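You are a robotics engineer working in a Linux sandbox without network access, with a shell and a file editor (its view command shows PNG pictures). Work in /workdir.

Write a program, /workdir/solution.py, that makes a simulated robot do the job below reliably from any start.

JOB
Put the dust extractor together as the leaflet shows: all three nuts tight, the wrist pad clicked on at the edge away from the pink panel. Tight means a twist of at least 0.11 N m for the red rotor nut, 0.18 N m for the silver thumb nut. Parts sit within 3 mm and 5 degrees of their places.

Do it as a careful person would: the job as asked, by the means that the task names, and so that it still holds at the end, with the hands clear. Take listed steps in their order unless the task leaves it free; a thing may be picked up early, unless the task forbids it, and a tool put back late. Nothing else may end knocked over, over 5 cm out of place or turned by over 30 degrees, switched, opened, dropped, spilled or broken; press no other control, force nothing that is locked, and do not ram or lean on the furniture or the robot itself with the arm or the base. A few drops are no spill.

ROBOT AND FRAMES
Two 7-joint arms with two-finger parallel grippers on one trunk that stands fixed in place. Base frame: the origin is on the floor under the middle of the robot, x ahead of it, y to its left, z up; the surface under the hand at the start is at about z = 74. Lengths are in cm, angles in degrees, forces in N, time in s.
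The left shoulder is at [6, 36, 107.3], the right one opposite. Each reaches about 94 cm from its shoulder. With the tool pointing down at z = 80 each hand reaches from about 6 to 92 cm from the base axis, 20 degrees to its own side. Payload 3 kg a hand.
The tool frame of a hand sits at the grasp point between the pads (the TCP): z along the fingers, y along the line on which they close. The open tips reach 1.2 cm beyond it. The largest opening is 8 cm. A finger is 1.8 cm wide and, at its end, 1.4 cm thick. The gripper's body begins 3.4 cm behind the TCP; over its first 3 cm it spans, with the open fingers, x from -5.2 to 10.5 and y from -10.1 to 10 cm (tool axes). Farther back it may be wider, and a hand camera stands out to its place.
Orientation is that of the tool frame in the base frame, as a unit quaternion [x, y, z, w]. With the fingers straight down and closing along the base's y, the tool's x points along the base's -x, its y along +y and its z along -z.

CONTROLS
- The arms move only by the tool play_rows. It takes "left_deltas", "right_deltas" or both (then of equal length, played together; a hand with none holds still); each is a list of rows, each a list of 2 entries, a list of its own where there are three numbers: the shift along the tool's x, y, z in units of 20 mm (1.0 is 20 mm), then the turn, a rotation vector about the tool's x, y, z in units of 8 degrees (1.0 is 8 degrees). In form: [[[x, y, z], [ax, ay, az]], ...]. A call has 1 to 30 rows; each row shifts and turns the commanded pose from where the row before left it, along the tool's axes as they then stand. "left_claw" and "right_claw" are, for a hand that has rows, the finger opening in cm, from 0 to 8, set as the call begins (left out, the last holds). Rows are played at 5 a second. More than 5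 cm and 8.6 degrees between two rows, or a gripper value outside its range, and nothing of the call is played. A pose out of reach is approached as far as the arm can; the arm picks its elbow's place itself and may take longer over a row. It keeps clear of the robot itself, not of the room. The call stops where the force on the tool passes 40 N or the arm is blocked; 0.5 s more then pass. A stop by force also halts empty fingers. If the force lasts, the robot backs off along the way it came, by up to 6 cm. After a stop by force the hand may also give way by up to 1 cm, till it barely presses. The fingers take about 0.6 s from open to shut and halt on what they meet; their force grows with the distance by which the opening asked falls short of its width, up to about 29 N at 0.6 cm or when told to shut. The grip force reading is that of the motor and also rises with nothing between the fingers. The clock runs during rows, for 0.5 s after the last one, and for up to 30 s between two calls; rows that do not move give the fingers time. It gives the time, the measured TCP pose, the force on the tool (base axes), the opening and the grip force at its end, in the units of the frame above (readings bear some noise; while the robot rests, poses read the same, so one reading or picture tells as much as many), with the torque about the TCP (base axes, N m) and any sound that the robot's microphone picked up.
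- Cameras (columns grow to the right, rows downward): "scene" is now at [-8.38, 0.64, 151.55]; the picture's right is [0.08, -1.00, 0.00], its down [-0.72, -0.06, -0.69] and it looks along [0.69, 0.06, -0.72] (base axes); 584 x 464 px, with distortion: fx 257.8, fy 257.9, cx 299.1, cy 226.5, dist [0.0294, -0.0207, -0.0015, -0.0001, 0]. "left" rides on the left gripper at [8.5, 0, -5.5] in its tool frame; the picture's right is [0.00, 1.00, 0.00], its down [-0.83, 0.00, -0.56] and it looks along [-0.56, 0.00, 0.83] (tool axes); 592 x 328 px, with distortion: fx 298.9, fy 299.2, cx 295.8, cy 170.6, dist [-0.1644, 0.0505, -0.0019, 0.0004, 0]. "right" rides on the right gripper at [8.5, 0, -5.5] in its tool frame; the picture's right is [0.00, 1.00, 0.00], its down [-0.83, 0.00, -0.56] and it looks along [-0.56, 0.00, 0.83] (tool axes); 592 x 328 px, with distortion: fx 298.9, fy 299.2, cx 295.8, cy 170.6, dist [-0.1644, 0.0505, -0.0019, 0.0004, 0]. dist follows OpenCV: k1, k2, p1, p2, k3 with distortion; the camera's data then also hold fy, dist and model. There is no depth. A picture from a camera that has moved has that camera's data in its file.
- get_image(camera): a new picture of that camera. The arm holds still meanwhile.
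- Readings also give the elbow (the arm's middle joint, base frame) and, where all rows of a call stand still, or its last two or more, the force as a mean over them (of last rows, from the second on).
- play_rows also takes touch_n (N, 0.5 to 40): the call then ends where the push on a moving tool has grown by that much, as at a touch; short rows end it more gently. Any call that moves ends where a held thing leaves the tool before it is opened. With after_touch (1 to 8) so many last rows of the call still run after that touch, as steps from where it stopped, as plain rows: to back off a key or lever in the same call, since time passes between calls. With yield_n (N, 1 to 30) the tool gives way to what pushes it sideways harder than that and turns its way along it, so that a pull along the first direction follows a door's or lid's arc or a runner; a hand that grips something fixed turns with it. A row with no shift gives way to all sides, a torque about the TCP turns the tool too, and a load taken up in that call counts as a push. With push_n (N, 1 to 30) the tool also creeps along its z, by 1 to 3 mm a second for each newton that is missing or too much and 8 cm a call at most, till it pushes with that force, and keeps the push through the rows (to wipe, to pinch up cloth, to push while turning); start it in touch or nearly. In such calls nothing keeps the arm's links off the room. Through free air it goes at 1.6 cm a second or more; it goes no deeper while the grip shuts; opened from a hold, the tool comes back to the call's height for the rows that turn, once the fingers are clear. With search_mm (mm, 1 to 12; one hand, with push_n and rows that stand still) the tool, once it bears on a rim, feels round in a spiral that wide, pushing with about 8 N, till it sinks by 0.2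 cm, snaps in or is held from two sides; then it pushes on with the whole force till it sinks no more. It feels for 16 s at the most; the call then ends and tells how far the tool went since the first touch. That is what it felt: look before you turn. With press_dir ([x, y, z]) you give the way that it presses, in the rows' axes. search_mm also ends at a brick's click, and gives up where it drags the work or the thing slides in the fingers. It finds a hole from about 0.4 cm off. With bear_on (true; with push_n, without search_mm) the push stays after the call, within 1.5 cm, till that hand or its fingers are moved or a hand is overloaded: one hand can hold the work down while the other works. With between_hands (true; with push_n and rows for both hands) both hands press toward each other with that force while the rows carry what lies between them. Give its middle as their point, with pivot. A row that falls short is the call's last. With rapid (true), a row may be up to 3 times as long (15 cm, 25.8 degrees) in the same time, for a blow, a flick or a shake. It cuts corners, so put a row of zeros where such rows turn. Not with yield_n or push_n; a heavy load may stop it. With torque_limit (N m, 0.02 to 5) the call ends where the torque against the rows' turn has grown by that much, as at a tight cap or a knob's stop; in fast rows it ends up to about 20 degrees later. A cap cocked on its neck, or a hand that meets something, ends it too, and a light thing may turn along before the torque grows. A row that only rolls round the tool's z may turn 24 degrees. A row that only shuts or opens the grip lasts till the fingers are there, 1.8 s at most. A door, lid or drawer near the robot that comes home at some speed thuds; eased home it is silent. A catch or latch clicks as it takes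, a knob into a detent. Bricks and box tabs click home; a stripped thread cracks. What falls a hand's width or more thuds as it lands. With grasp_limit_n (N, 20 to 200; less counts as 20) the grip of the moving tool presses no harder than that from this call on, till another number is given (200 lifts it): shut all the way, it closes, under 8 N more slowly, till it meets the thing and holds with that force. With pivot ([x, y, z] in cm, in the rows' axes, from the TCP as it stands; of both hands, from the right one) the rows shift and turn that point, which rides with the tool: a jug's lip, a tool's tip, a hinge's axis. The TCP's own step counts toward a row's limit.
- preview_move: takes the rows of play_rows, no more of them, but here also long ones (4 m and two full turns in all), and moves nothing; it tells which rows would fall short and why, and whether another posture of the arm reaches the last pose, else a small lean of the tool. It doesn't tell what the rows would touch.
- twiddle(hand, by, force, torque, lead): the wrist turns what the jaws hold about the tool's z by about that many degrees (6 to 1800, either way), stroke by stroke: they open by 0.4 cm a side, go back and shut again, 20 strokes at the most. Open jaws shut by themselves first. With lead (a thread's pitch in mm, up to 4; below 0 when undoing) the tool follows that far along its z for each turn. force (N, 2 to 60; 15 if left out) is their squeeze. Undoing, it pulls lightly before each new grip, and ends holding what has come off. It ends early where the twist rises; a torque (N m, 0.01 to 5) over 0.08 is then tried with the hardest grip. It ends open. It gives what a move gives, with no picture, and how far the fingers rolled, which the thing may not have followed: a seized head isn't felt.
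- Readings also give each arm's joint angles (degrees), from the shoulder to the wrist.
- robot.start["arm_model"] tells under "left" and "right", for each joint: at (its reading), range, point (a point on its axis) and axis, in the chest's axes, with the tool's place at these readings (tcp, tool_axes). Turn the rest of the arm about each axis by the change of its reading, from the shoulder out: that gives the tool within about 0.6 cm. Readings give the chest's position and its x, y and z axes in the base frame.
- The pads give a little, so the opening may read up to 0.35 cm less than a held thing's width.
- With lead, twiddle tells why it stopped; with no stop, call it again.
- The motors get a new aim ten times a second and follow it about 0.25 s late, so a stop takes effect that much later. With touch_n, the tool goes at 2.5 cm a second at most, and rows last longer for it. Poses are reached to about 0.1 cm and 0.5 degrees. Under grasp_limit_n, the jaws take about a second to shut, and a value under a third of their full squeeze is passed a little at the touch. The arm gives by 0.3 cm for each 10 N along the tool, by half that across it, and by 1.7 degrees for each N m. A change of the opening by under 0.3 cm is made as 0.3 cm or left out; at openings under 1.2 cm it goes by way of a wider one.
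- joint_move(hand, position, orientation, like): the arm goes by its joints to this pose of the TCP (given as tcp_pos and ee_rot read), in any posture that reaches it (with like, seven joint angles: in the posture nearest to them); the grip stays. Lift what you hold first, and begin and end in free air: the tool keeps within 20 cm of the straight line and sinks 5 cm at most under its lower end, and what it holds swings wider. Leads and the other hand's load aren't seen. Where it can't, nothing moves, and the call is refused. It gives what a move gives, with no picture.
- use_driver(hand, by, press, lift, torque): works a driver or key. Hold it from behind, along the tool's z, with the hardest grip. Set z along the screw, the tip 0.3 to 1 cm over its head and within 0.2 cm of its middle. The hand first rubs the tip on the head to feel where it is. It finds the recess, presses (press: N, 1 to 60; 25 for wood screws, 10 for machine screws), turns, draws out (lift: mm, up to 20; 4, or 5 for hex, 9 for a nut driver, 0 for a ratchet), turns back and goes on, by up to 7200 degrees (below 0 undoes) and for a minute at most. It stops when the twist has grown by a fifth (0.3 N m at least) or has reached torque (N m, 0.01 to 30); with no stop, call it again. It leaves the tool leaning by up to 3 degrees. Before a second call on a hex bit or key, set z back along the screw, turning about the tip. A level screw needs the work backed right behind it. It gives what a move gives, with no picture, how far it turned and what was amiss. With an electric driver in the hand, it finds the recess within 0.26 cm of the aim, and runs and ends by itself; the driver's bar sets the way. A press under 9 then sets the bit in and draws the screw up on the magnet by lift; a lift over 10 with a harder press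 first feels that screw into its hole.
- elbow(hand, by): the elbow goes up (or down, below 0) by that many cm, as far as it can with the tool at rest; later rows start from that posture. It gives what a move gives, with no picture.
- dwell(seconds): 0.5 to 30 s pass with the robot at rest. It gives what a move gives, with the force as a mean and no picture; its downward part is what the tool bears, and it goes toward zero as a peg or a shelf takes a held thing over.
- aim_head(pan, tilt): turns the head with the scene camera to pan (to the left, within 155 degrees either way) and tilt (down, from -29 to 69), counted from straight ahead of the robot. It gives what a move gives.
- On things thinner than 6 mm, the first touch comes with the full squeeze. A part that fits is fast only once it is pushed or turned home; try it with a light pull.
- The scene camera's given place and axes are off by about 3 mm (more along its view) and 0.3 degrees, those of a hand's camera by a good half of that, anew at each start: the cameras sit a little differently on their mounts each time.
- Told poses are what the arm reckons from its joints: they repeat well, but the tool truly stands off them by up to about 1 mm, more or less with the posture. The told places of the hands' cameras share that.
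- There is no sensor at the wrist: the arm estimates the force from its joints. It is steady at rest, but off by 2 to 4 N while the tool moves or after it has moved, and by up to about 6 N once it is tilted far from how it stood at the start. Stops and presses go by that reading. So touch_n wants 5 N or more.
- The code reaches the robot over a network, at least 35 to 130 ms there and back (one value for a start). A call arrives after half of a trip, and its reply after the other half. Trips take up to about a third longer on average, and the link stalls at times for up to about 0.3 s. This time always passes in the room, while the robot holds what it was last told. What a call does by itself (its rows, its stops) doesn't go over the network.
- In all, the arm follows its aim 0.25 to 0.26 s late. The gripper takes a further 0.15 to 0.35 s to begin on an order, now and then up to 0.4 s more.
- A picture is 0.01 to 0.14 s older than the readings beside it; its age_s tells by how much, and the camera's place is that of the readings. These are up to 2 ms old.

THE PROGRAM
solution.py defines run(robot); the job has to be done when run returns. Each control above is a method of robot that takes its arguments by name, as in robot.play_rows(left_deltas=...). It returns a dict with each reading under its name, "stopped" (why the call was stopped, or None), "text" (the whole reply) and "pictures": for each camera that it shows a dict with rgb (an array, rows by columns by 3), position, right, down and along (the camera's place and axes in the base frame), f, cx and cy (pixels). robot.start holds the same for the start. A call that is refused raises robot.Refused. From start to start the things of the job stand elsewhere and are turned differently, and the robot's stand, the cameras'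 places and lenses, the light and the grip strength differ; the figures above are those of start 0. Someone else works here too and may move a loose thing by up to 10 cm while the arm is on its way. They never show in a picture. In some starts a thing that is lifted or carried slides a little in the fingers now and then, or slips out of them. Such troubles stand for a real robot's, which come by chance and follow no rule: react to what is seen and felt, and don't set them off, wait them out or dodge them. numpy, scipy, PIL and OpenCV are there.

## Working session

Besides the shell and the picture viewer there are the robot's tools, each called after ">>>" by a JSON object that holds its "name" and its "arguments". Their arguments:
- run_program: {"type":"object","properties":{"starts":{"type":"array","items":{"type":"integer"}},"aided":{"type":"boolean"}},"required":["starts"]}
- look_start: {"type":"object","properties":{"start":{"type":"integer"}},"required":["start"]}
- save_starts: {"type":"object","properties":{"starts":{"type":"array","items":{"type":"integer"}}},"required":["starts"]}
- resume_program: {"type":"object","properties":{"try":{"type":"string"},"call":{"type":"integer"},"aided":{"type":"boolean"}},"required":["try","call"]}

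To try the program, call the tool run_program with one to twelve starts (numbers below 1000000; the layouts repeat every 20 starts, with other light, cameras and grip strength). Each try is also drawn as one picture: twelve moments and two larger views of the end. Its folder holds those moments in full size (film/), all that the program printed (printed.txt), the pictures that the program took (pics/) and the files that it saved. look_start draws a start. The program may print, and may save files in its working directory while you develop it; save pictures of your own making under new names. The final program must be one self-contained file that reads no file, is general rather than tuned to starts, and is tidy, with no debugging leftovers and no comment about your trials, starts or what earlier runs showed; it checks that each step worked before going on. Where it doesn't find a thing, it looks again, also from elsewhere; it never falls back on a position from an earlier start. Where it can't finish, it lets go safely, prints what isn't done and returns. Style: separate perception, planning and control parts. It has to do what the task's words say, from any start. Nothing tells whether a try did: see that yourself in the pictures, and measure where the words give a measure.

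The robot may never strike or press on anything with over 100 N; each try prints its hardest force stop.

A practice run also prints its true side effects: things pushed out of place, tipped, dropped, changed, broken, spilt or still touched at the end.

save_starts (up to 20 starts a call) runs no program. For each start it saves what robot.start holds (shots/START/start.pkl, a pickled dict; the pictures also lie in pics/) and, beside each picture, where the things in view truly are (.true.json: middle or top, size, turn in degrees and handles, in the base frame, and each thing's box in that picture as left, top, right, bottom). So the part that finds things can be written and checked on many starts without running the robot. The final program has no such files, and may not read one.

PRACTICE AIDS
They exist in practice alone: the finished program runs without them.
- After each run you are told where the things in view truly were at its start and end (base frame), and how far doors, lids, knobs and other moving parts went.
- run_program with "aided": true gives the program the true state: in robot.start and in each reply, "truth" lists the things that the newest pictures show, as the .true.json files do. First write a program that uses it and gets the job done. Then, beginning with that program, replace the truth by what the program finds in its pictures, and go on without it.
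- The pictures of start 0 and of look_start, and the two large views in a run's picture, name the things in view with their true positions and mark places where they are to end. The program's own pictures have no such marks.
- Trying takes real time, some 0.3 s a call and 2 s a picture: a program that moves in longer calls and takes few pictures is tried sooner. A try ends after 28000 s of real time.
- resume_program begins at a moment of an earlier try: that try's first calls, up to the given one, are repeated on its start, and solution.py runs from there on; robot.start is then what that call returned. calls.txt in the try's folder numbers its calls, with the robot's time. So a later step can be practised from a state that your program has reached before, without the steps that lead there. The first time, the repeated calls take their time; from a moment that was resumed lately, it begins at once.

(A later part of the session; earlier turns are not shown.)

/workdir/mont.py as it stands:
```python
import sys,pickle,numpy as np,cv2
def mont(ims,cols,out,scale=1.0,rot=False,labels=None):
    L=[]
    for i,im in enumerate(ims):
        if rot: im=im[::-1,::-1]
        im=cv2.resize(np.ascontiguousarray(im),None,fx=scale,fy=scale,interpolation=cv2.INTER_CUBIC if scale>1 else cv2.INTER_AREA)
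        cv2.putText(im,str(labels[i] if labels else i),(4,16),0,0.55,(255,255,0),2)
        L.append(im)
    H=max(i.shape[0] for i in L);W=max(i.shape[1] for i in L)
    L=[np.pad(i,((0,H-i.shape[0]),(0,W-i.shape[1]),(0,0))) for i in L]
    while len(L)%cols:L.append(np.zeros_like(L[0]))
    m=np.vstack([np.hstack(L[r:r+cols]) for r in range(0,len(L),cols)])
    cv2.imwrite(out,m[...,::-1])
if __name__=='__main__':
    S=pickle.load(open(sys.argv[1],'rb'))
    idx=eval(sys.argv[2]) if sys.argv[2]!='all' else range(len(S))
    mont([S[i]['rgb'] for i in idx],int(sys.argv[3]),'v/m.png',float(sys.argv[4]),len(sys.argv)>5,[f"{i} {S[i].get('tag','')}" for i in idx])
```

```bash
cd /workdir && cat src/e_scene.py src/f_plan.py
```

```text
def find_loose(kinds, surveys):
    """The likeliest parts for this list of kinds. A survey holds the views of one camera."""
    parts = []
    for kind in sorted(set(kinds), key=lambda kind: (-kind.radius, kind.name)):
        sightings = distinct([sighting for views in surveys for sighting in find(kind, views)])
        for _, part in sightings[:kinds.count(kind)]:
            parts.append(part)
            for view in sum(surveys, []):
                view.hide(part.hull())
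    return parts


def find_boards(views, parts):
    """The two largest patches of wood, joined across the parts that lie on them."""
    x, y = np.meshgrid(*(np.arange(low, high, 0.5) for low, high in WORKSPACE.T), indexing="ij")
    cells = np.stack([x, y, np.full_like(x, BOARD_TOP)], -1)
    wood = np.zeros(x.shape, bool)
    for view in views:
        pixels = view.project(cells)
        warmth = -np.diff(np.log(view.image + 8), axis=2)
        warmth = view.sample(warmth - np.median(warmth, (0, 1)), pixels)
        wood |= view.in_picture(pixels) & np.all(warmth > (0.05, 0.16), -1)
    wood = ndimage.binary_opening(wood, iterations=2)
    labels, _ = ndimage.label(ndimage.binary_dilation(np.any([wood] + [part.aside(cells) < 0 for part in parts], 0), iterations=4))
    boards = []
    for label in np.argsort(np.bincount(labels[wood]))[::-1][:2]:
        patch = cells[wood & (labels == label)][:, :2].astype(np.float32)
        if len(patch) > 300:
            middle, (length, width), yaw = cv2.minAreaRect(patch)
            boards.append(Block((length / 2 + 0.25, width / 2 + 0.25, BOARD_TOP - TABLE), Pose.level((*middle, TABLE), yaw)))
    return boards


def track(edges, expected, view, slack, shifts, turns, axes=np.eye(3), pivot=(0, 0, 0)):
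    """Fits a model that should be near a known pose. Returns the pose and the share of its edges that agree."""
    starts = [expected, scan(edges, expected, [view], shifts @ axes.T, turns @ axes.T, 0.1, pivot)[0]]
    near, far = (fit(edges, start, [view], slack, (6, 4, 3, 2, 2), axes) for start in starts)
    shares = [support(edges, pose, [view])[0] for pose in (near, far)]
    return (far, shares[1]) if shares[1] > shares[0] + 0.1 else (near, shares[0])


def track_level(kind, expected, view):
    """The same for a part that lies level at a known height."""
    return track(kind.edges, expected, view, (0.3, 0.3, 0.1, 0.1, 0.1, 1),
                 grid((0.9, 13), (0.9, 13), (0, 1)), grid((0, 1), (0, 1), (4.5, 7)))


def track_held(kind, expected, view):
    """The same for a part between the fingers, which can slide along the pads and swing between them."""
    twist = (4, 3) if kind is GRILLE else (0, 1)
    return track(kind.edges, expected, view, (0.3, 0.1, 0.3, 0.5, 2, 1),
                 grid((1, 11), (0, 1), (0.6, 7)), grid((0, 1), (18, 13), twist),
                 view.tool.R, expected.inverse().apply(view.tool.p))


def calibrate(kind, pose, views):
    """The camera's true seat on the hand, from views of one part all round; None if they disagree."""
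    pose = fit(kind.edges, pose, views, (1, 1, 0.01, 0.01, 0.01, 3), (8, 5, 3, 2, 2), mount_slack=[0.2] * 6)
    if min(support(kind.edges, pose, [view])[0] for view in views) < 0.5:
        return None
    return views[0].told.inverse() @ views[0].camera


def shows_pink_panel(housing, view):
    """Whether the housing's wall on its -y side is the pink one."""
    colours = view.colours(housing.apply(grid((5, 11), (0, 1), (0.6, 3)) + [0, -7, 2.3]))
    return np.median(colours[:, 1] + colours[:, 2]) > 0.25


def with_pegs_ahead(grille, view):
    """The grille's pose, turned so that the plain edge with the pegs is on its +y side."""
    across = grid((2.5, 60), (0, 1), (0, 1))
    bands = [view.colours(grille.apply(across + [0, y, 0.28]))[:, 0] for y in (-4.7, 4.7)]
    slotted, plain = (abs(np.diff(band)).mean() if len(band) > 20 else 0.08 for band in bands)
    return grille if slotted > plain else grille @ HALF_TURN


def judge_seat(kind, seat, view):
    """Whether a part is seen on its seat."""
    turns = np.arange(0, kind.period, 4) if kind is ROTOR else [0]
    start = scan(kind.edges, seat, [view], grid((0.1, 3), (0.1, 3), (0, 1)), np.outer(turns, UP), 0.08)[0]
    pose = fit(kind.edges, start, [view], (0.1, 0.1, 0.3, 1, 1, 2), (6, 4, 3, 2, 2))
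    return merit(kind, pose, [view]) > 0.35 and np.linalg.norm(pose.p - seat.p) < 0.3 and pose.tilt < 4


# ----------------------------------------------------------------------------
# Planning
# ----------------------------------------------------------------------------

@dataclass(eq=False)
class Step:
    """One part's way into the extractor. Places are in the housing's frame, with the pink panel on its -y side."""
    kind: Kind
    seat: tuple          # where its underside ends up
    entry: float         # the height at which it meets its shaft, studs, bay or pegs
    rest: float          # the height at which a light push ends
    twist: float = 0.0   # the twist that a nut needs

    def place(self, housing):
        return housing @ Pose(self.seat)


STAND = Step(HOUSING, (0, 0, 0), 0, 0)
LEAFLET = [
    Step(ROTOR, (0, 0, 1.4), 4.6, 1.4),
    Step(RED_NUT, (0, 0, 3.3), 4.4, 3.95, 0.11),
    Step(FRAME, (0, 0, 4.6), 9.2, 4.6),
    Step(CARTRIDGE, (3.3, 0, 4.9), 7.4, 4.9),
    Step(CARTRIDGE, (-3.3, 0, 4.9), 7.4, 4.9),
    Step(GRILLE, (0, 0, 7.4), 9.2, 7.4),
    Step(SILVER_NUT, (STUD_X, 0, 7.7), 9.2, 8.3, 0.18),
    Step(SILVER_NUT, (-STUD_X, 0, 7.7), 9.2, 8.3, 0.18),
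    Step(PAD, (0, 5.2, 7.7), 8.5, 7.85),
]

DOWN = rotation([0, 180, 0])
CARRY_HEIGHT = 84.4   # of a carried part's underside: just over the studs
REACH = 77.0          # from the shoulder, seen from above
HAND_RADIUS = 11.4
STEEP = 15.0          # a nut that leans more than this is laid flat first
# Places of the left camera, and its angle under the horizon, for the first survey and for those that follow.
VIEWPOINTS = [[(42, 22, 113, 80), (52, 30, 113, 80), (61, 20, 113, 74)],
              [(46, 36, 106, 80), (58, 34, 108, 74), (58, 8, 108, 74), (46, 8, 106, 80)]]


def hand_pose(p, heading):
    """The tool pointing down. At heading 0 its camera is on the robot's side."""
    return Pose(p, rotation([0, 0, heading]) @ DOWN)


def heading_of(tool):
    return Pose(R=tool.R @ DOWN).yaw


def hand_points(opening):
    """Points on the fingertips and on the underside of the gripper's body and camera, in the tool frame."""
    tip = grid((0.9, 3), (0.75, 2), (0, 1)) + [0, opening / 2 + 0.75, 1.2]
    body = outline(4.6, 10.1, 1.5, 2.0)[0] + [-0.6, 0, -3.4]
    camera = outline(3.5, 4.0, 1.0, 2.0)[0] + [7.0, 0, -3.4]
    return np.vstack([tip, tip * [1, -1, 1]]), np.vstack([body, camera])


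@dataclass(eq=False)
class Arm:
    """Where an arm reaches and how far its wrist rolls."""
    side: str
    shoulder: np.ndarray
    roll_range: np.ndarray

    @property
    def sign(self):
        return 1 if self.side == "left" else -1

    def reach_to(self, points):
        return np.linalg.norm((points - self.shoulder)[..., :2], axis=-1)

    def bearing(self, p):
        return np.degrees(np.arctan2(p[1] - self.shoulder[1], p[0] - self.shoulder[0]))

    def headings(self, p, margin=15.0):
        """The lowest and the highest heading that the hand can take there."""
        return np.sort(self.bearing(p) + self.sign * self.roll_range) + [margin, -margin]

    def heading(self, tool):
        """A pose's heading, counted the way that the wrist can turn to it."""
        return nearest_angle(heading_of(tool), self.headings(tool.p).mean())

    def strain(self, tool):
        low, high = self.headings(tool.p)
        heading = self.heading(tool)
        return abs(heading - self.bearing(tool.p)) + (0 if low < heading < high else 1000)

    def over(self, p, z, turn=0.0):
        """The hand above a place, or as near to it as it reaches, turned that far from its easiest heading."""
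        way = (p - self.shoulder) * min(1.0, REACH / self.reach_to(p))
        return hand_pose([*(self.shoulder + way)[:2], z], self.bearing(p) + turn)

    def rest_pose(self):
        return hand_pose([48, self.shoulder[1], 100], 0)

    def viewpoints(self, count):
        """Hand poses for a survey, after that many earlier ones."""
        for x, y, z, elevation in VIEWPOINTS[count % len(VIEWPOINTS)]:
            R = rotation([0, elevation - 55.8, 0]) @ DOWN
            yield Pose([x, self.sign * y, z] - R @ [8.5, 0, -5.5], R)

    def free_headings(self, housing, p):
        """The headings between which the hand can turn at a place on the extractor."""
        if p[2] < TABLE + 7:   # down in the well, the gripper's body has to stay between the studs
            return nearest_angle(housing.yaw, self.headings(p).mean(), 180) + np.array([-55.0, 55.0])
        return np.clip(self.bearing(p) + np.array([-130.0, 130.0]), *self.headings(p, 25))

    def easy_heading(self, housing, p):
        return np.clip(self.bearing(p), *(self.free_headings(housing, p) + [15, -15]))


class Scene:
    """What is known of the table and of the job's progress."""

    def __init__(self, arms):
        self.arms = arms
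        self.housing = None
        self.loose = []
        self.boards = []
        self.done = [STAND]

    @property
    def pending(self):
        return [step for step in LEAFLET if step not in self.done]

    @property
    def cover(self):
        """The topmost fitted part that is as large as the housing."""
        return [step for step in self.done if step.kind in (HOUSING, FRAME, GRILLE)][-1]

    @property
    def handle(self):
        """The topmost fitted part in the extractor's middle."""
        return [step for step in self.done if step.seat[:2] == (0, 0)][-1]

    @property
    def extractor(self):
        return Part(HOUSING, self.housing)

    def x_limits(self):
        """The stretch of the table that the boards show to be free, with the edge before it and the leaflet behind."""
        xs = np.concatenate([block.footprint()[:, 0] for block in self.boards + self.loose] or [WORKSPACE[:, 0]])
        return xs.min() - 1, xs.max() + 4

    def parts(self, kind):
        return [part for part in self.loose if part.kind is kind]

    def note(self, part):
        """Takes a new sighting in place of the nearest one of its kind."""
        self.forget(part)
        self.loose.insert(0, part)

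    def forget(self, part):
        if self.parts(part.kind):
            self.loose.remove(min(self.parts(part.kind), key=lambda other: other.pose.gap(part.pose)))

    def arm_for(self, p):
        return min(self.arms, key=lambda arm: arm.reach_to(p))


def grasps(part):
    """The hand poses that would hold a part."""
    kind, pose = part.kind, part.pose
    if not kind.period and pose.tilt > STEEP:   # the fingers close along the axis about which the nut leans
        downhill = np.degrees(np.arctan2(pose.R[1, 2], pose.R[0, 2]))
        p = [*part.centre[:2], max(part.centre[2] + 0.8, BOARD_TOP + 1.25)]
        return [hand_pose(p, downhill + turn) for turn in (0, 180)]
    if not kind.period or pose.tilt < 4:
        pose = Pose.level(part.centre - UP * kind.size[2] / 2, pose.yaw)
    headings = kind.headings or np.arange(0, 180, 15) - pose.yaw
    return [pose @ hand_pose(kind.grip, heading + turn) for heading in headings for turn in (0, 180)]


def seating(scene, arm, step, in_hand):
    """The hand pose that puts a part, held like this, on its seat with the least strain."""
    seat = step.place(scene.housing)
    if not step.kind.headings:
        tool = seat @ in_hand.inverse()
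        turns = [arm.easy_heading(scene.housing, tool.p) - heading_of(tool)]
    else:
        turns = [0] if step.kind is GRILLE else [0, 180]
    return min((seat @ Pose.level((0, 0, 0), turn) @ in_hand.inverse() for turn in turns), key=arm.strain)


def best_grasp(scene, arm, step, part, present=None):
    """The grasp that is clear of the part's neighbours, easy at both ends and near the hand's present heading."""
    fingers, body = hand_points(part.kind.opening)
    others = [other for other in scene.loose if other is not part] + [scene.extractor]

    def cost(tool):
        finger_room, body_room = (min(other.distance(tool.apply(points)).min() for other in others)
                                  for points in (fingers, body))
        crowding = (4 * max(0.8 - finger_room, 0) + max(1.5 - body_room, 0)
                    + 0.5 * max(tool.apply(body)[:, 0].max() - scene.x_limits()[1], 0))
        headings = part.kind.headings
        askew = abs(nearest_angle(heading_of(tool) - part.pose.yaw - headings[0], 0, 180)) if headings else 0
        turn = 0 if present is None else abs(arm.heading(tool) - arm.heading(present))
        placing = seating(scene, arm, step, tool.inverse() @ part.pose)
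        return 150 * crowding + 4 * askew + 1.5 * turn + arm.strain(tool) + arm.strain(placing)

    return min(grasps(part), key=cost)


def hindrance(scene, step, part, shifts):
    """For each shift of the extractor: by how many cm the step's hand would lack reach or room."""
    arm = scene.arm_for(part.pose.p)
    places = step.place(scene.housing).p + shifts
    _, body = hand_points(0)
    bodies = np.array([tool.apply(body) for tool in grasps(part) if arm.strain(tool) < 1000] or [part.hull()])
    room = scene.extractor.distance(bodies - shifts[:, None, None]).min(2).max(1)
    lacks = [arm.reach_to(places) - REACH, places[:, 0] + HAND_RADIUS - scene.x_limits()[1], 1.5 - room]
    return np.maximum(lacks, 0).sum(0)


def slide_plan(scene):
    """The shift that brings the extractor to where the steps to come can be done; None if it can stay."""
    shifts = grid((15, 31), (10, 21), (0, 1))
    lengths = np.linalg.norm(shifts, axis=1)
    lack = np.zeros(len(shifts))
    for step in scene.pending:
        lacks = [hindrance(scene, step, part, shifts) for part in scene.parts(step.kind)]
        lack += np.max(lacks or [0], 0) * (3 if step is scene.pending[0] else 1)
    swept = scene.extractor.footprint() + np.linspace(0, 1, 6)[:, None, None, None] * shifts[:, None]
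    rooms = [block.aside(swept) for block in scene.boards + scene.loose] + [swept[..., 0] - scene.x_limits()[0]]
    room = np.min(rooms, axis=(0, 3))
    free = room.min(0) >= np.minimum(room[0] - 0.1, 1.5)
    best, stay = np.where(free, 10 * lack + lengths, np.inf).argmin(), lengths.argmin()
    return shifts[best] if lack[stay] - lack[best] > 1.5 else None


def free_spot(scene, kind, near):
    """A level pose on a board, clear of the other parts, as near as may be to a given one."""
    shifts = grid((30, 61), (30, 61), (0, 1))
    level = Pose.level([*near.p[:2], BOARD_TOP], near.yaw)
    outlines = Part(kind, level).footprint() + shifts[:, None]
    margin = 0.5 if kind.period else 2.5
    overhang = np.min([board.aside(outlines).max(1) for board in scene.boards] or [0], 0) + margin - kind.radius / 3
    room = np.min([block.aside(outlines).min(1) for block in scene.loose + [scene.extractor]], 0)
    covers = np.any([Part(kind, level).aside(part.centre - shifts) < 0 for part in scene.loose] or [False], 0)
    cost = np.linalg.norm(shifts, axis=1) + 30 * (np.maximum(overhang, 0) + np.maximum(margin - room, 0) + 3 * covers)
    return level.shifted(shifts[cost.argmin()])
```

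```bash
cd /workdir && cat src/g_control.py; cat devtail.py; cat dev.py
```

```text
# ----------------------------------------------------------------------------
# Control
# ----------------------------------------------------------------------------

STILL = [[0, 0, 0], [0, 0, 0]]
TOUCH = 6.0
ATTEMPTS = 7
PITCH = 0.1


class Setback(Exception):
    """A step did not go as planned and has to be taken up anew."""


class Lost(Setback):
    """A thing is not where it was last seen."""


def row_between(a, b):
    step = a.inverse() @ b
    return [(step.p / 2).tolist(), (rotation_vector(step.R) / 8).tolist()]


class Hand:
    """Moves one hand and reads its senses. Both hands share the latest readings."""

    def __init__(self, robot, side, readings):
        model = robot.start["arm_model"][side]
        self.robot, self.side, self.readings = robot, side, readings
        self.arm = Arm(side, np.array(model["point"][0], float), np.array(model["range"][6], float))
        self.mount = None
        self.heard = ""

    def call(self, control, **arguments):
        try:
            reply = getattr(self.robot, control)(**arguments)
        except self.robot.Refused as refusal:
            raise Setback(f"a call was refused: {refusal}") from refusal
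        self.readings.update(reply)
        self.heard += " ".join(re.findall(r"heard.*", reply["text"]))
        return reply

    def reading(self, name):
        return self.readings[f"{self.side}_{name}"]

    @property
    def pose(self):
        return Pose(self.reading("tcp_pos"), Rotation.from_quat(self.reading("ee_rot")).as_matrix())

    @property
    def heading(self):
        roll = self.arm.sign * self.reading("joint angles")[6]
        return nearest_angle(heading_of(self.pose), self.arm.bearing(self.pose.p) + roll)

    @property
    def twist(self):
        return self.reading("moment")[2]

    def holds(self, kind):
        return abs(self.reading("gripper_width") - kind.width) < 0.3

    def look(self):
        picture = self.call("get_image", camera=self.side)["pictures"][self.side]
        return View(picture, self.pose, self.reading("gripper_width"), self.mount or Pose())

    def play(self, rows, claw=None, **options):
        """Plays rows and says whether they were stopped."""
        options[f"{self.side}_deltas"] = rows
        if claw is not None:
            options[f"{self.side}_claw"] = claw
        return bool(self.call("play_rows", **options)["stopped"])

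    def grip(self, opening):
        self.play([STILL], opening)

    def rows_to(self, target, stride):
        start, headings = self.pose, np.array([self.heading, self.arm.heading(target)])
        leans = [rotation_vector(rotation([0, 0, -heading]) @ pose.R @ DOWN)
                 for heading, pose in zip(headings, (start, target))]
        turn = abs(headings[1] - headings[0]) + np.linalg.norm(leans[1] - leans[0])
        count = int(max(np.linalg.norm(target.p - start.p) / stride, turn / 8.4)) + 1
        poses = [Pose(start.p + share * (target.p - start.p),
                      rotation([0, 0, headings @ [1 - share, share]]) @ rotation(leans[0] + share * (leans[1] - leans[0])) @ DOWN)
                 for share in np.linspace(0, 1, count + 1)]
        return [row_between(a, b) for a, b in zip(poses, poses[1:])]

    def travel(self, target, stride, **options):
        """Heads straight for a pose and says whether something stopped the hand."""
        for _ in range(4):
            rows = self.rows_to(target, stride) + [STILL]
            if self.play(rows[:30], **options):
                return True
            if len(rows) <= 31:
                break
        return False

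    def miss(self, target):
        return np.linalg.norm(self.pose.p - target.p), np.linalg.norm(rotation_vector(self.pose.R.T @ target.R))

    def go(self, target, stride=4.0, claw=None, exactly=False):
        """Moves through free air."""
        for _ in range(3):
            if self.travel(target, stride, claw=claw):
                raise Setback(f"the {self.side} hand was stopped: {self.readings['stopped']}")
            if np.all(np.less(self.miss(target), (0.045, 0.3) if exactly else (0.5, 2))):
                return
        if np.any(np.greater(self.miss(target), (0.5, 2))):
            raise Setback(f"the {self.side} hand falls short of its aim")

    def lower(self, target, stride=0.25):
        """Moves down until the hand touches something, and says whether it did."""
        return self.travel(target, stride, touch_n=TOUCH)

    def rise(self, z):
        if self.pose.p[2] < z - 0.5:
            self.go(self.pose.raised(z - self.pose.p[2]), 2.0)

    def spin(self, p, heading):
        """Sets the hand upright at a place and rolls it to a heading."""
        turn = self.heading - heading
        count = int(abs(turn) / 23.5) + 1
        upright = row_between(self.pose, hand_pose(p, self.heading))
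        if self.play([upright] + [[[0, 0, 0], [0, 0, turn / count / 8]]] * count):
            raise Setback(f"the {self.side} hand was stopped: {self.readings['stopped']}")

    def park(self):
        if self.miss(self.arm.rest_pose())[0] > 3:
            self.rise(92)
            self.go(self.arm.rest_pose())


class Assembler:
    """Does the leaflet's steps, checks each one, and takes it up anew after a setback."""

    def __init__(self, robot):
        readings = dict(robot.start)
        self.hands = {side: Hand(robot, side, readings) for side in ("left", "right")}
        self.scene = Scene([hand.arm for hand in self.hands.values()])
        self.hand = self.hands["left"]
        self.held = None       # the part in the hand, where it was taken from
        self.in_hand = None    # its pose in the tool frame
        self.surveys = 0

    def run(self):
        for step in LEAFLET:
            if not self.complete(step):
                break
        for hand in self.hands.values():
            self.safely(hand.park)
        if self.scene.pending:
            print("Not done:", ", ".join(step.kind.name for step in self.scene.pending))
        else:
            print("The extractor is assembled.")

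    @staticmethod
    def safely(action):
        try:
            action()
        except Setback as setback:
            print(f"Could not clear the hand: {setback}")

    def complete(self, step):
        lost, released = self.scene.housing is None, False
        for _ in range(ATTEMPTS):
            try:
                if lost:
                    self.survey()
                    lost = False
                if not (released and self.is_seated(step)):
                    self.make_room(step)
                    self.fetch(step)
                    self.insert(step)
                    released = True
                    self.fasten(step)
                    if not self.is_seated(step):
                        raise Lost("it is not seen on its seat")
                self.scene.done.append(step)
                return True
            except Setback as setback:
                print(f"{step.kind.name}: {setback}")
                lost = lost or isinstance(setback, Lost)
                self.safely(self.let_go)
        return False

    def use(self, side):
        """Gives the work to one hand, with the other out of its way."""
        for hand in self.hands.values():
            if hand.side != side:
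                hand.park()
        self.hand = self.hands[side]
        return self.hand

    # Looking

    def survey(self):
        """Looks over the whole table for the extractor, the loose parts and the boards."""
        scene, surveys = self.scene, {}
        self.surveys += 1
        for side in self.hands:
            hand, surveys[side] = self.use(side), []
            hand.rise(95)
            for pose in hand.arm.viewpoints(self.surveys - 1):
                hand.go(pose, claw=8.0)
                surveys[side].append(hand.look())
        cover = scene.cover
        sightings = [find(cover.kind, views, TABLE + cover.seat[2], 0.0) for views in surveys.values()]
        sightings = distinct(sum(sightings, []))
        if not sightings:
            raise Lost("the housing is not in sight")
        found = sightings[0][1].pose
        scene.housing = Pose.level([*found.p[:2], TABLE], found.yaw)
        for side in reversed(self.hands):
            if self.hands[side].mount is None:
                self.calibrate(side)
            for view in surveys[side]:
                view.camera = view.told @ self.hands[side].mount
                view.hide(scene.extractor.hull())
        self.find_pink_panel()
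        scene.loose = find_loose([step.kind for step in scene.pending], list(surveys.values()))
        scene.boards = scene.boards or find_boards(sum(surveys.values(), []), scene.loose)

    def calibrate(self, side):
        hand, views = self.use(side), []
        for turn in (90, 20, -55, -130):
            hand.go(hand.arm.over(self.scene.housing.p, 96, hand.arm.sign * turn))
            views.append(hand.look())
        hand.mount = calibrate(HOUSING, self.scene.housing, views)
        if hand.mount is None:
            raise Lost("the views of the housing disagree")

    def find_pink_panel(self):
        """Turns the housing's frame so that the pink panel is on its -y side."""
        scene, hand = self.scene, self.hand
        scene.housing = min((scene.housing, scene.housing @ HALF_TURN),
                            key=lambda pose: hand.arm.reach_to(pose.apply([0, -1, 0])))
        before_wall = hand.arm.over(scene.housing.apply([0, -9, 0]), 93).p
        hand.go(hand_pose(before_wall, scene.housing.yaw + 90))
        view = hand.look()
        self.track_housing(view)
        if not shows_pink_panel(scene.housing, view):
            scene.housing = scene.housing @ HALF_TURN

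    def track_housing(self, view, least=0.5):
        scene = self.scene
        pose, share = track_level(scene.cover.kind, scene.cover.place(scene.housing), view)
        if share < least:
            raise Lost("the housing has moved")
        scene.housing = Pose.level(pose.p - UP * scene.cover.seat[2], pose.yaw)

    def look_at_extractor(self, p=None):
        """Measures the extractor with the empty hand's camera, from above a place on it."""
        hand, scene = self.hand, self.scene
        hand.rise(90)
        hand.go(hand.arm.over(scene.housing.p if p is None else p, 92), claw=6.0)
        view = hand.look()
        self.track_housing(view)
        return view

    def is_seated(self, step):
        scene, kind = self.scene, step.kind
        seat = step.place(scene.housing)
        self.hand.rise(90)
        self.hand.go(self.hand.arm.over((seat.p + scene.housing.p) / 2, 91), claw=6.0)
        view = self.hand.look()
        return judge_seat(kind, seat, view)

    def approach(self, step):
        """Finds the step's part from close by, twice, and returns it with the grasp for it."""
        scene, hand, kind = self.scene, self.hand, step.kind
        part = scene.parts(kind)[0]
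        grasp = best_grasp(scene, hand.arm, step, part)
        hand.rise(90)
        hand.go(hand_pose(grasp.apply([3, 0, 0]) + 13 * UP, heading_of(grasp)), claw=kind.opening)
        far = hand.look()
        for other in scene.loose:
            if other.kind.radius > 2 > kind.radius:
                far.hide(other.hull())
        level = max(part.pose.p[2], BOARD_TOP)
        sightings = find(kind, [far], level, centre=part.pose.p, radius=11)
        if not sightings:
            raise Lost("it is not where it was")
        part = min((found for sure, found in sightings if sure > 0.75 * sightings[0][0]),
                   key=lambda found: found.pose.gap(part.pose))
        if kind is GRILLE:
            part.pose = with_pegs_ahead(part.pose, far)
        scene.note(part)
        grasp = best_grasp(scene, hand.arm, step, part, grasp)
        hand.go(hand_pose(grasp.p + 13 * UP, heading_of(grasp)))
        hand.go(grasp.raised(5.5), 3.0)
        near = hand.look()
        _, part.pose = settle(kind, part.pose.raised(0.4), [near, far], 0.8)
        if merit(kind, part.pose, [near]) < LIKELY:
            raise Setback("it has moved")
        return part, best_grasp(scene, hand.arm, step, part, grasp)

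    # Handling

    def make_room(self, step):
        """Slides the extractor along the table if an arm would lack reach or room, and measures it."""
        scene = self.scene
        if not scene.parts(step.kind):
            raise Lost("it is not in sight")
        shift = slide_plan(scene)
        if shift is not None:
            hand = self.use(scene.arm_for(scene.housing.p).side)
            self.look_at_extractor()
            kind, handle = scene.handle.kind, scene.handle.place(scene.housing)
            p = handle.apply(kind.grip) + UP * (0.7 if kind is FRAME else 0)
            heading = nearest_angle(handle.yaw + 90, hand.heading, 180) if kind is FRAME else hand.arm.easy_heading(scene.housing, p)
            self.take_hold(kind, hand_pose(p, heading), 90)
            hand.travel(hand.pose.shifted(shift), 0.6, touch_n=18)
            scene.housing = scene.housing.shifted((hand.pose.p - p) * [1, 1, 0])
            hand.grip(kind.opening)
            self.look_at_extractor()
        self.use(scene.arm_for(scene.parts(step.kind)[0].pose.p).side)

    def take_hold(self, kind, grasp, height):
        """Comes down on a grasp from a height and shuts the fingers."""
        hand = self.hand
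        hand.go(grasp.raised(height - grasp.p[2]), claw=kind.opening)
        hand.go(grasp @ Pose((0, 0, -2.5)), 2.0, exactly=True)
        for _ in range(2):
            hand.lower(grasp, 0.4)
            if hand.pose.p[2] < grasp.p[2] + 0.25:
                break
        else:
            raise Lost("the fingers came down on something")
        hand.grip(0)
        if not hand.holds(kind):
            raise Setback("the fingers did not get it")

    def fetch(self, step):
        hand, kind = self.hand, step.kind
        part, grasp = self.approach(step)
        self.take_hold(kind, grasp, grasp.p[2] + 5.5)
        self.held, self.in_hand = part, grasp.inverse() @ part.pose
        self.scene.forget(part)
        if not kind.period and part.pose.tilt > STEEP:
            raise Setback("it leans and is laid flat first")
        self.in_hand = hand_pose(kind.grip, heading_of(grasp) - part.pose.yaw).inverse()
        hand.go(hand.pose.raised(1.5), 0.5)
        self.carry(hand.pose)

    def carry(self, tool):
        """Takes the held part to above a hand pose, at a height that clears the studs."""
        self.hand.go(tool.raised(CARRY_HEIGHT - (tool @ self.in_hand).p[2]), 2.5)
        self.check_grip()

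    def check_grip(self):
        if not self.hand.holds(self.held.kind):
            raise Lost("it slipped out of the fingers")

    def aim(self, step):
        """Measures the held part and the extractor in one picture, and returns the hand pose that seats the part."""
        scene, hand, kind = self.scene, self.hand, step.kind
        self.carry(seating(scene, hand.arm, step, self.in_hand))
        view = hand.look()
        pose, share = track_held(kind, view.tool @ self.in_hand, view)
        if share < LIKELY or pose.tilt > 12:
            raise Setback("it sits askew in the fingers")
        self.in_hand = view.tool.inverse() @ pose
        view.hide(Part(kind, pose).hull())
        self.track_housing(view, 0.35)
        return seating(scene, hand.arm, step, self.in_hand)

    def insert(self, step):
        """Lowers the held part until it rests, feeling for the way in if it lands too high."""
        hand = self.hand

        def excess():
            self.check_grip()
            return (hand.pose @ self.in_hand).p[2] - self.scene.housing.p[2] - step.rest

        for _ in range(3):
            seated = self.aim(step)
            hand.heard = ""
            hand.go(seated.raised(step.entry - step.seat[2] + 0.7), 2.0, exactly=True)
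            touched = hand.lower(seated.raised(step.rest - step.seat[2] - 0.5))
            if excess() > 0.25:
                hand.play([STILL] * 3, push_n=8, search_mm=4)
                touched = hand.lower(hand.pose.raised(-excess() - 0.5))
            if touched and abs(excess()) < 0.25 and (step.kind is not PAD or self.click_on()):
                self.held = None
                return
            self.carry(hand.pose)
        raise Setback("it does not go in")

    def click_on(self):
        """Pushes the pad home; if no click is heard, a light pull tells whether it is fast."""
        hand = self.hand
        for force in (24, 30):
            hand.play([STILL] * 5, push_n=force)
            if re.search("snap|click", hand.heard):
                return True
        hand.play([STILL] * 3, push_n=1)
        start = hand.pose
        return hand.travel(start.raised(0.8), 0.15, touch_n=TOUCH) and hand.pose.p[2] < start.p[2] + 0.5

    def fasten(self, step):
        if step.twist:
            self.screw_down(step)
        self.hand.grip(step.kind.opening)
        self.hand.rise(90)

    def screw_down(self, step):
        """Runs a nut down with a light grip, which slips once it is seated, and tightens it with the full one."""
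        hand, kind = self.hand, step.kind
        axis = (hand.pose @ self.in_hand).apply(UP * kind.size[2] / 2)[:2]
        floor = self.scene.housing.p[2] + kind.grip[2]
        to_turn = (step.rest - step.seat[2]) / PITCH * 360
        low, high = hand.arm.free_headings(self.scene.housing, [*axis, floor + step.seat[2]])
        light, loose = kind.width - 0.15, kind.width + 0.9

        def place(turned):
            return [*axis, floor + max(step.rest - PITCH * turned / 360, step.seat[2])]

        turned = 0.0
        while turned < 2.2 * to_turn:
            hand.grip(loose)
            hand.spin(place(turned), high)
            if turned > min(to_turn, 2200) and self.tighten(kind, loose) > step.twist + 0.06:
                return
            hand.grip(light)
            if not hand.holds(kind):
                raise Lost("it is not on its thread")
            turned += hand.heading - low
            hand.spin(place(turned), low)
        raise Setback("it does not get tight")

    def tighten(self, kind, loose):
        """Turns the nut on in small steps with the full grip and returns the greatest twist that it took."""
        hand, twists = self.hand, []
        hand.grip(0)
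        for _ in range(6):
            hand.play([[[0, 0, 0], [0, 0, 6 / 8]], STILL, STILL])
            twists.append(hand.twist)
        hand.grip(loose)
        return max(twists) - hand.twist

    def let_go(self):
        """Leaves the hand empty and high, with what it held laid down on a board."""
        hand, part, self.held = self.hand, self.held, None
        if part and hand.holds(part.kind):
            spot = free_spot(self.scene, part.kind, part.pose)
            tool = hand_pose(spot.apply(part.kind.grip), heading_of(part.pose @ self.in_hand.inverse()))
            hand.rise(CARRY_HEIGHT + part.kind.grip[2] if hand.pose.gap(tool) > 10 else tool.p[2] + 4)
            hand.go(tool.raised(hand.pose.p[2] - tool.p[2]), 2.5)
            hand.go(tool.raised(2.5), 2.0)
            hand.lower(tool.raised(-0.4))
            self.scene.loose.insert(0, Part(part.kind, spot))
        hand.grip(min(hand.reading("gripper_width") + 1.5, 8.0))
        hand.rise(92)


def run(robot):
    Assembler(robot).run()


# ---- dev instrumentation ----
import pickle as _pk, time as _tm, traceback as _tb, builtins as _bi
_LOG=None; _SHOTS=[]; _ST={'tag':'','R':None}
def _log(*a):
    global _LOG
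    if _LOG is None: _LOG=open('log.txt','w')
    _LOG.write('%6.1f '%(_ST['R']['clock'] if _ST['R'] else 0)+' '.join(str(x) for x in a)+'\n'); _LOG.flush()
def print(*a):
    _log('##',*a); _bi.print(*a)
def _ps(p): return '(%.2f %.2f %.2f y%.1f t%.1f)'%(*p.p,p.yaw,p.tilt)
def _truth(word,near=None):
    T=[t for t in (_ST['R'].get('truth') or []) if t['name'].endswith(word) or (word=='red nut' and t['name']=='red rotor nut') or (word=='silver nut' and t['name']=='silver thumb nut')]
    if near is not None: T=sorted(T,key=lambda t:np.linalg.norm(np.array(t['centre'][:2])-near[:2]))[:1]
    return ' '.join('T[%.1f %.1f %.1f y%.0f t%.0f]'%(*t['centre'][:2],t['foot_top_z'][0],t['yaw'],t['tilt']) for t in T)
_call=Hand.call
def _hcall(self,control,**a):
    _ST['R']=self.readings; _ST['n']=_ST.get('n',0)+1
    r=_call(self,control,**a); s=self.side
    if control=='get_image':
        p=dict(r['pictures'][s]); p.update(tag=_ST['tag'],cam=s,truth=r.get('truth'),mount=None if self.mount is None else (self.mount.p,self.mount.R),call=_ST['n'],state={k:v for k,v in self.readings.items() if k not in('pictures','arm_model','truth')})
        import io; from PIL import Image
        b=io.BytesIO(); Image.fromarray(p['rgb']).save(b,'PNG',compress_level=1); p['rgb']=b.getvalue()
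        _SHOTS.append(p); _log('   shot',len(_SHOTS)-1,_ST['tag'])
    else:
        ex=[l.split('; the commanded')[0][:170] for l in r['text'].split('\n') if not l.startswith(('left','right','chest','head','clock'))]
        o={k.replace(s+'_',''):v for k,v in a.items() if not k.endswith('deltas') and v is not None}
        _log('      c%d'%_ST['n'],s[0],len(a.get(s+'_deltas',[])),o or '','p',r[s+'_tcp_pos'],'h%.1f'%self.heading,'F',r[s+'_wrist_force'],'Mz',r[s+'_moment'][2],'w',r[s+'_gripper_width'],r[s+'_grip_force'],'j7',r[s+'_joint angles'][6],'ey',r[s+'_elbow'][1],ex or '')
    return r
Hand.call=_hcall
def _wrapm(name):
    f=getattr(Assembler,name)
    def g(self,*a,**k):
        old=_ST['tag']; _ST['tag']=name+(' '+a[0].kind.name if a and isinstance(a[0],Step) else '')
        if name in('complete','survey','let_go','make_room'): _log('>',_ST['tag'],'call',_ST.get('n',0))
        try:
            r=f(self,*a,**k)
            if name=='survey':
                _log('  housing',_ps(self.scene.housing),_truth('housing'))
                for p in self.scene.loose: _log('  loose',p.kind.name,_ps(p.pose))
                for b in self.scene.boards: _log('  board',np.round(b.size,1),_ps(b.pose))
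            if name=='approach': _log('  approach',_ps(r[0].pose),_truth(r[0].kind.name,r[0].pose.p),'heading %.0f'%heading_of(r[1]))
            if name=='tighten': _log('  twist %.3f'%r)
            if name=='is_seated': _log('  seated',r,_truth(a[0].kind.name,a[0].place(self.scene.housing).p),_truth('housing'))
            if name=='insert': _log('  inserted at',_ps(self.hand.pose@self.in_hand))
            return r
        finally: _ST['tag']=old
    setattr(Assembler,name,g)
for _n in 'complete survey calibrate find_pink_panel look_at_extractor is_seated approach make_room aim insert tighten let_go'.split():
    if hasattr(Assembler,_n): _wrapm(_n)
def _wrapf(name,fmt):
    f=globals()[name]
    def g(*a,**k):
        t=_tm.process_time(); r=f(*a,**k); _log('  ',name,fmt(r,*a),'%.1fs'%(_tm.process_time()-t) if _tm.process_time()-t>1 else ''); return r
    globals()[name]=g
_wrapf('track_level',lambda r,k,e,v:'%s %s %.2f n%d moved %.2f %s'%(k.name,_ps(r[0]),r[1],support(k.edges,r[0],[v])[1],r[0].gap(e),_truth(k.name)))
_wrapf('track_held',lambda r,k,e,v:'%s %s %.2f d%s %s'%(k.name,_ps(r[0]),r[1],np.round((r[0].p-e.p)@v.tool.R,2),_truth(k.name,e.p)))
_wrapf('find',lambda r,k,*a:k.name+' '+' '.join('%.2f%s'%(m,_ps(p.pose)) for m,p in r[:3]))
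_wrapf('slide_plan',lambda r,*a:str(r))
_run=run
def run(robot):
    try: _run(robot)
    except Exception: _log(_tb.format_exc()); raise
    finally: _pk.dump(_SHOTS,open('shots.pkl','wb'))
import pickle,glob,numpy as np,cv2,sys
cv2.setNumThreads(1)
from mont import mont
for f in sorted(glob.glob('/workdir/src/[a-g]_*.py')): exec(compile(open(f).read(),f,'exec'))
def shots(s): return pickle.load(open(f'/workdir/data/{s}/shots.pkl','rb'))
def toolof(p):
    h=p['cam']; st=p['state']
    return Pose(st[h+'_tcp_pos'],Rotation.from_quat(st[h+'_ee_rot']).as_matrix())
def mkview(p,mount=None):
    v=View(p,toolof(p),p['state'][p['cam']+'_gripper_width'],mount or Pose()); v.raw=p; return v
def tpose(t): return Pose.level([*t['centre'][:2],t['foot_top_z'][0]],t['yaw'])
def things(s): return pickle.load(open(f'/workdir/data/{s}/things.pkl','rb'))
def named(L,n): return [t for t in L if t['name']==n]
def overlay(v,items,scale=2,crop=None,mask=True):
    im=v.raw['rgb'].copy()
    if mask: im[v.free==0]=(im[v.free==0]*0.7+np.array([0,0,70])).astype(np.uint8)
    im=cv2.resize(im,None,fx=scale,fy=scale,interpolation=cv2.INTER_CUBIC)
    allp=[]
    for e,pose in items:
        P,uv,n=v.trace(e.placed(pose))
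        if len(P)==0: continue
        off,cl=v.nearest_edges(uv,n,3); allp.append(uv)
        for a,b,o,c in zip(uv,n,off,cl):
            t=np.array([b[1],-b[0]])*0.8
            col=(0,255,0) if abs(o)<1 and c>0.5 else (255,255,0) if c>0.5 else (255,0,255)
            f=lambda q:tuple(np.round(((q+0.5)*scale-0.5)*16).astype(int).tolist())
            cv2.line(im,f(a-t),f(a+t),col,1,cv2.LINE_AA,4)
    if crop and allp:
        c=((np.concatenate(allp).min(0)+np.concatenate(allp).max(0))/2*scale).astype(int); k=int(crop*scale)
        im=np.pad(im,((k,k),(k,k),(0,0)))[c[1]:c[1]+2*k,c[0]:c[0]+2*k]
    return np.ascontiguousarray(im[::-1,::-1])
def ps(p): return '(%.2f %.2f %.2f y%.2f t%.2f)'%(*p.p,p.yaw,p.tilt)
def rshots(d):
    import io; from PIL import Image
    if not d.startswith('/'): d=sorted(glob.glob('/workdir/runs/'+d+'*'))[-1]
    S=pickle.load(open(d+'/shots.pkl','rb'))
    for p in S:
        if isinstance(p['rgb'],bytes): p['rgb']=np.array(Image.open(io.BytesIO(p['rgb'])))
    return S
def rview(p): return mkview(p,Pose(*p['mount']) if p.get('mount') else None)
```

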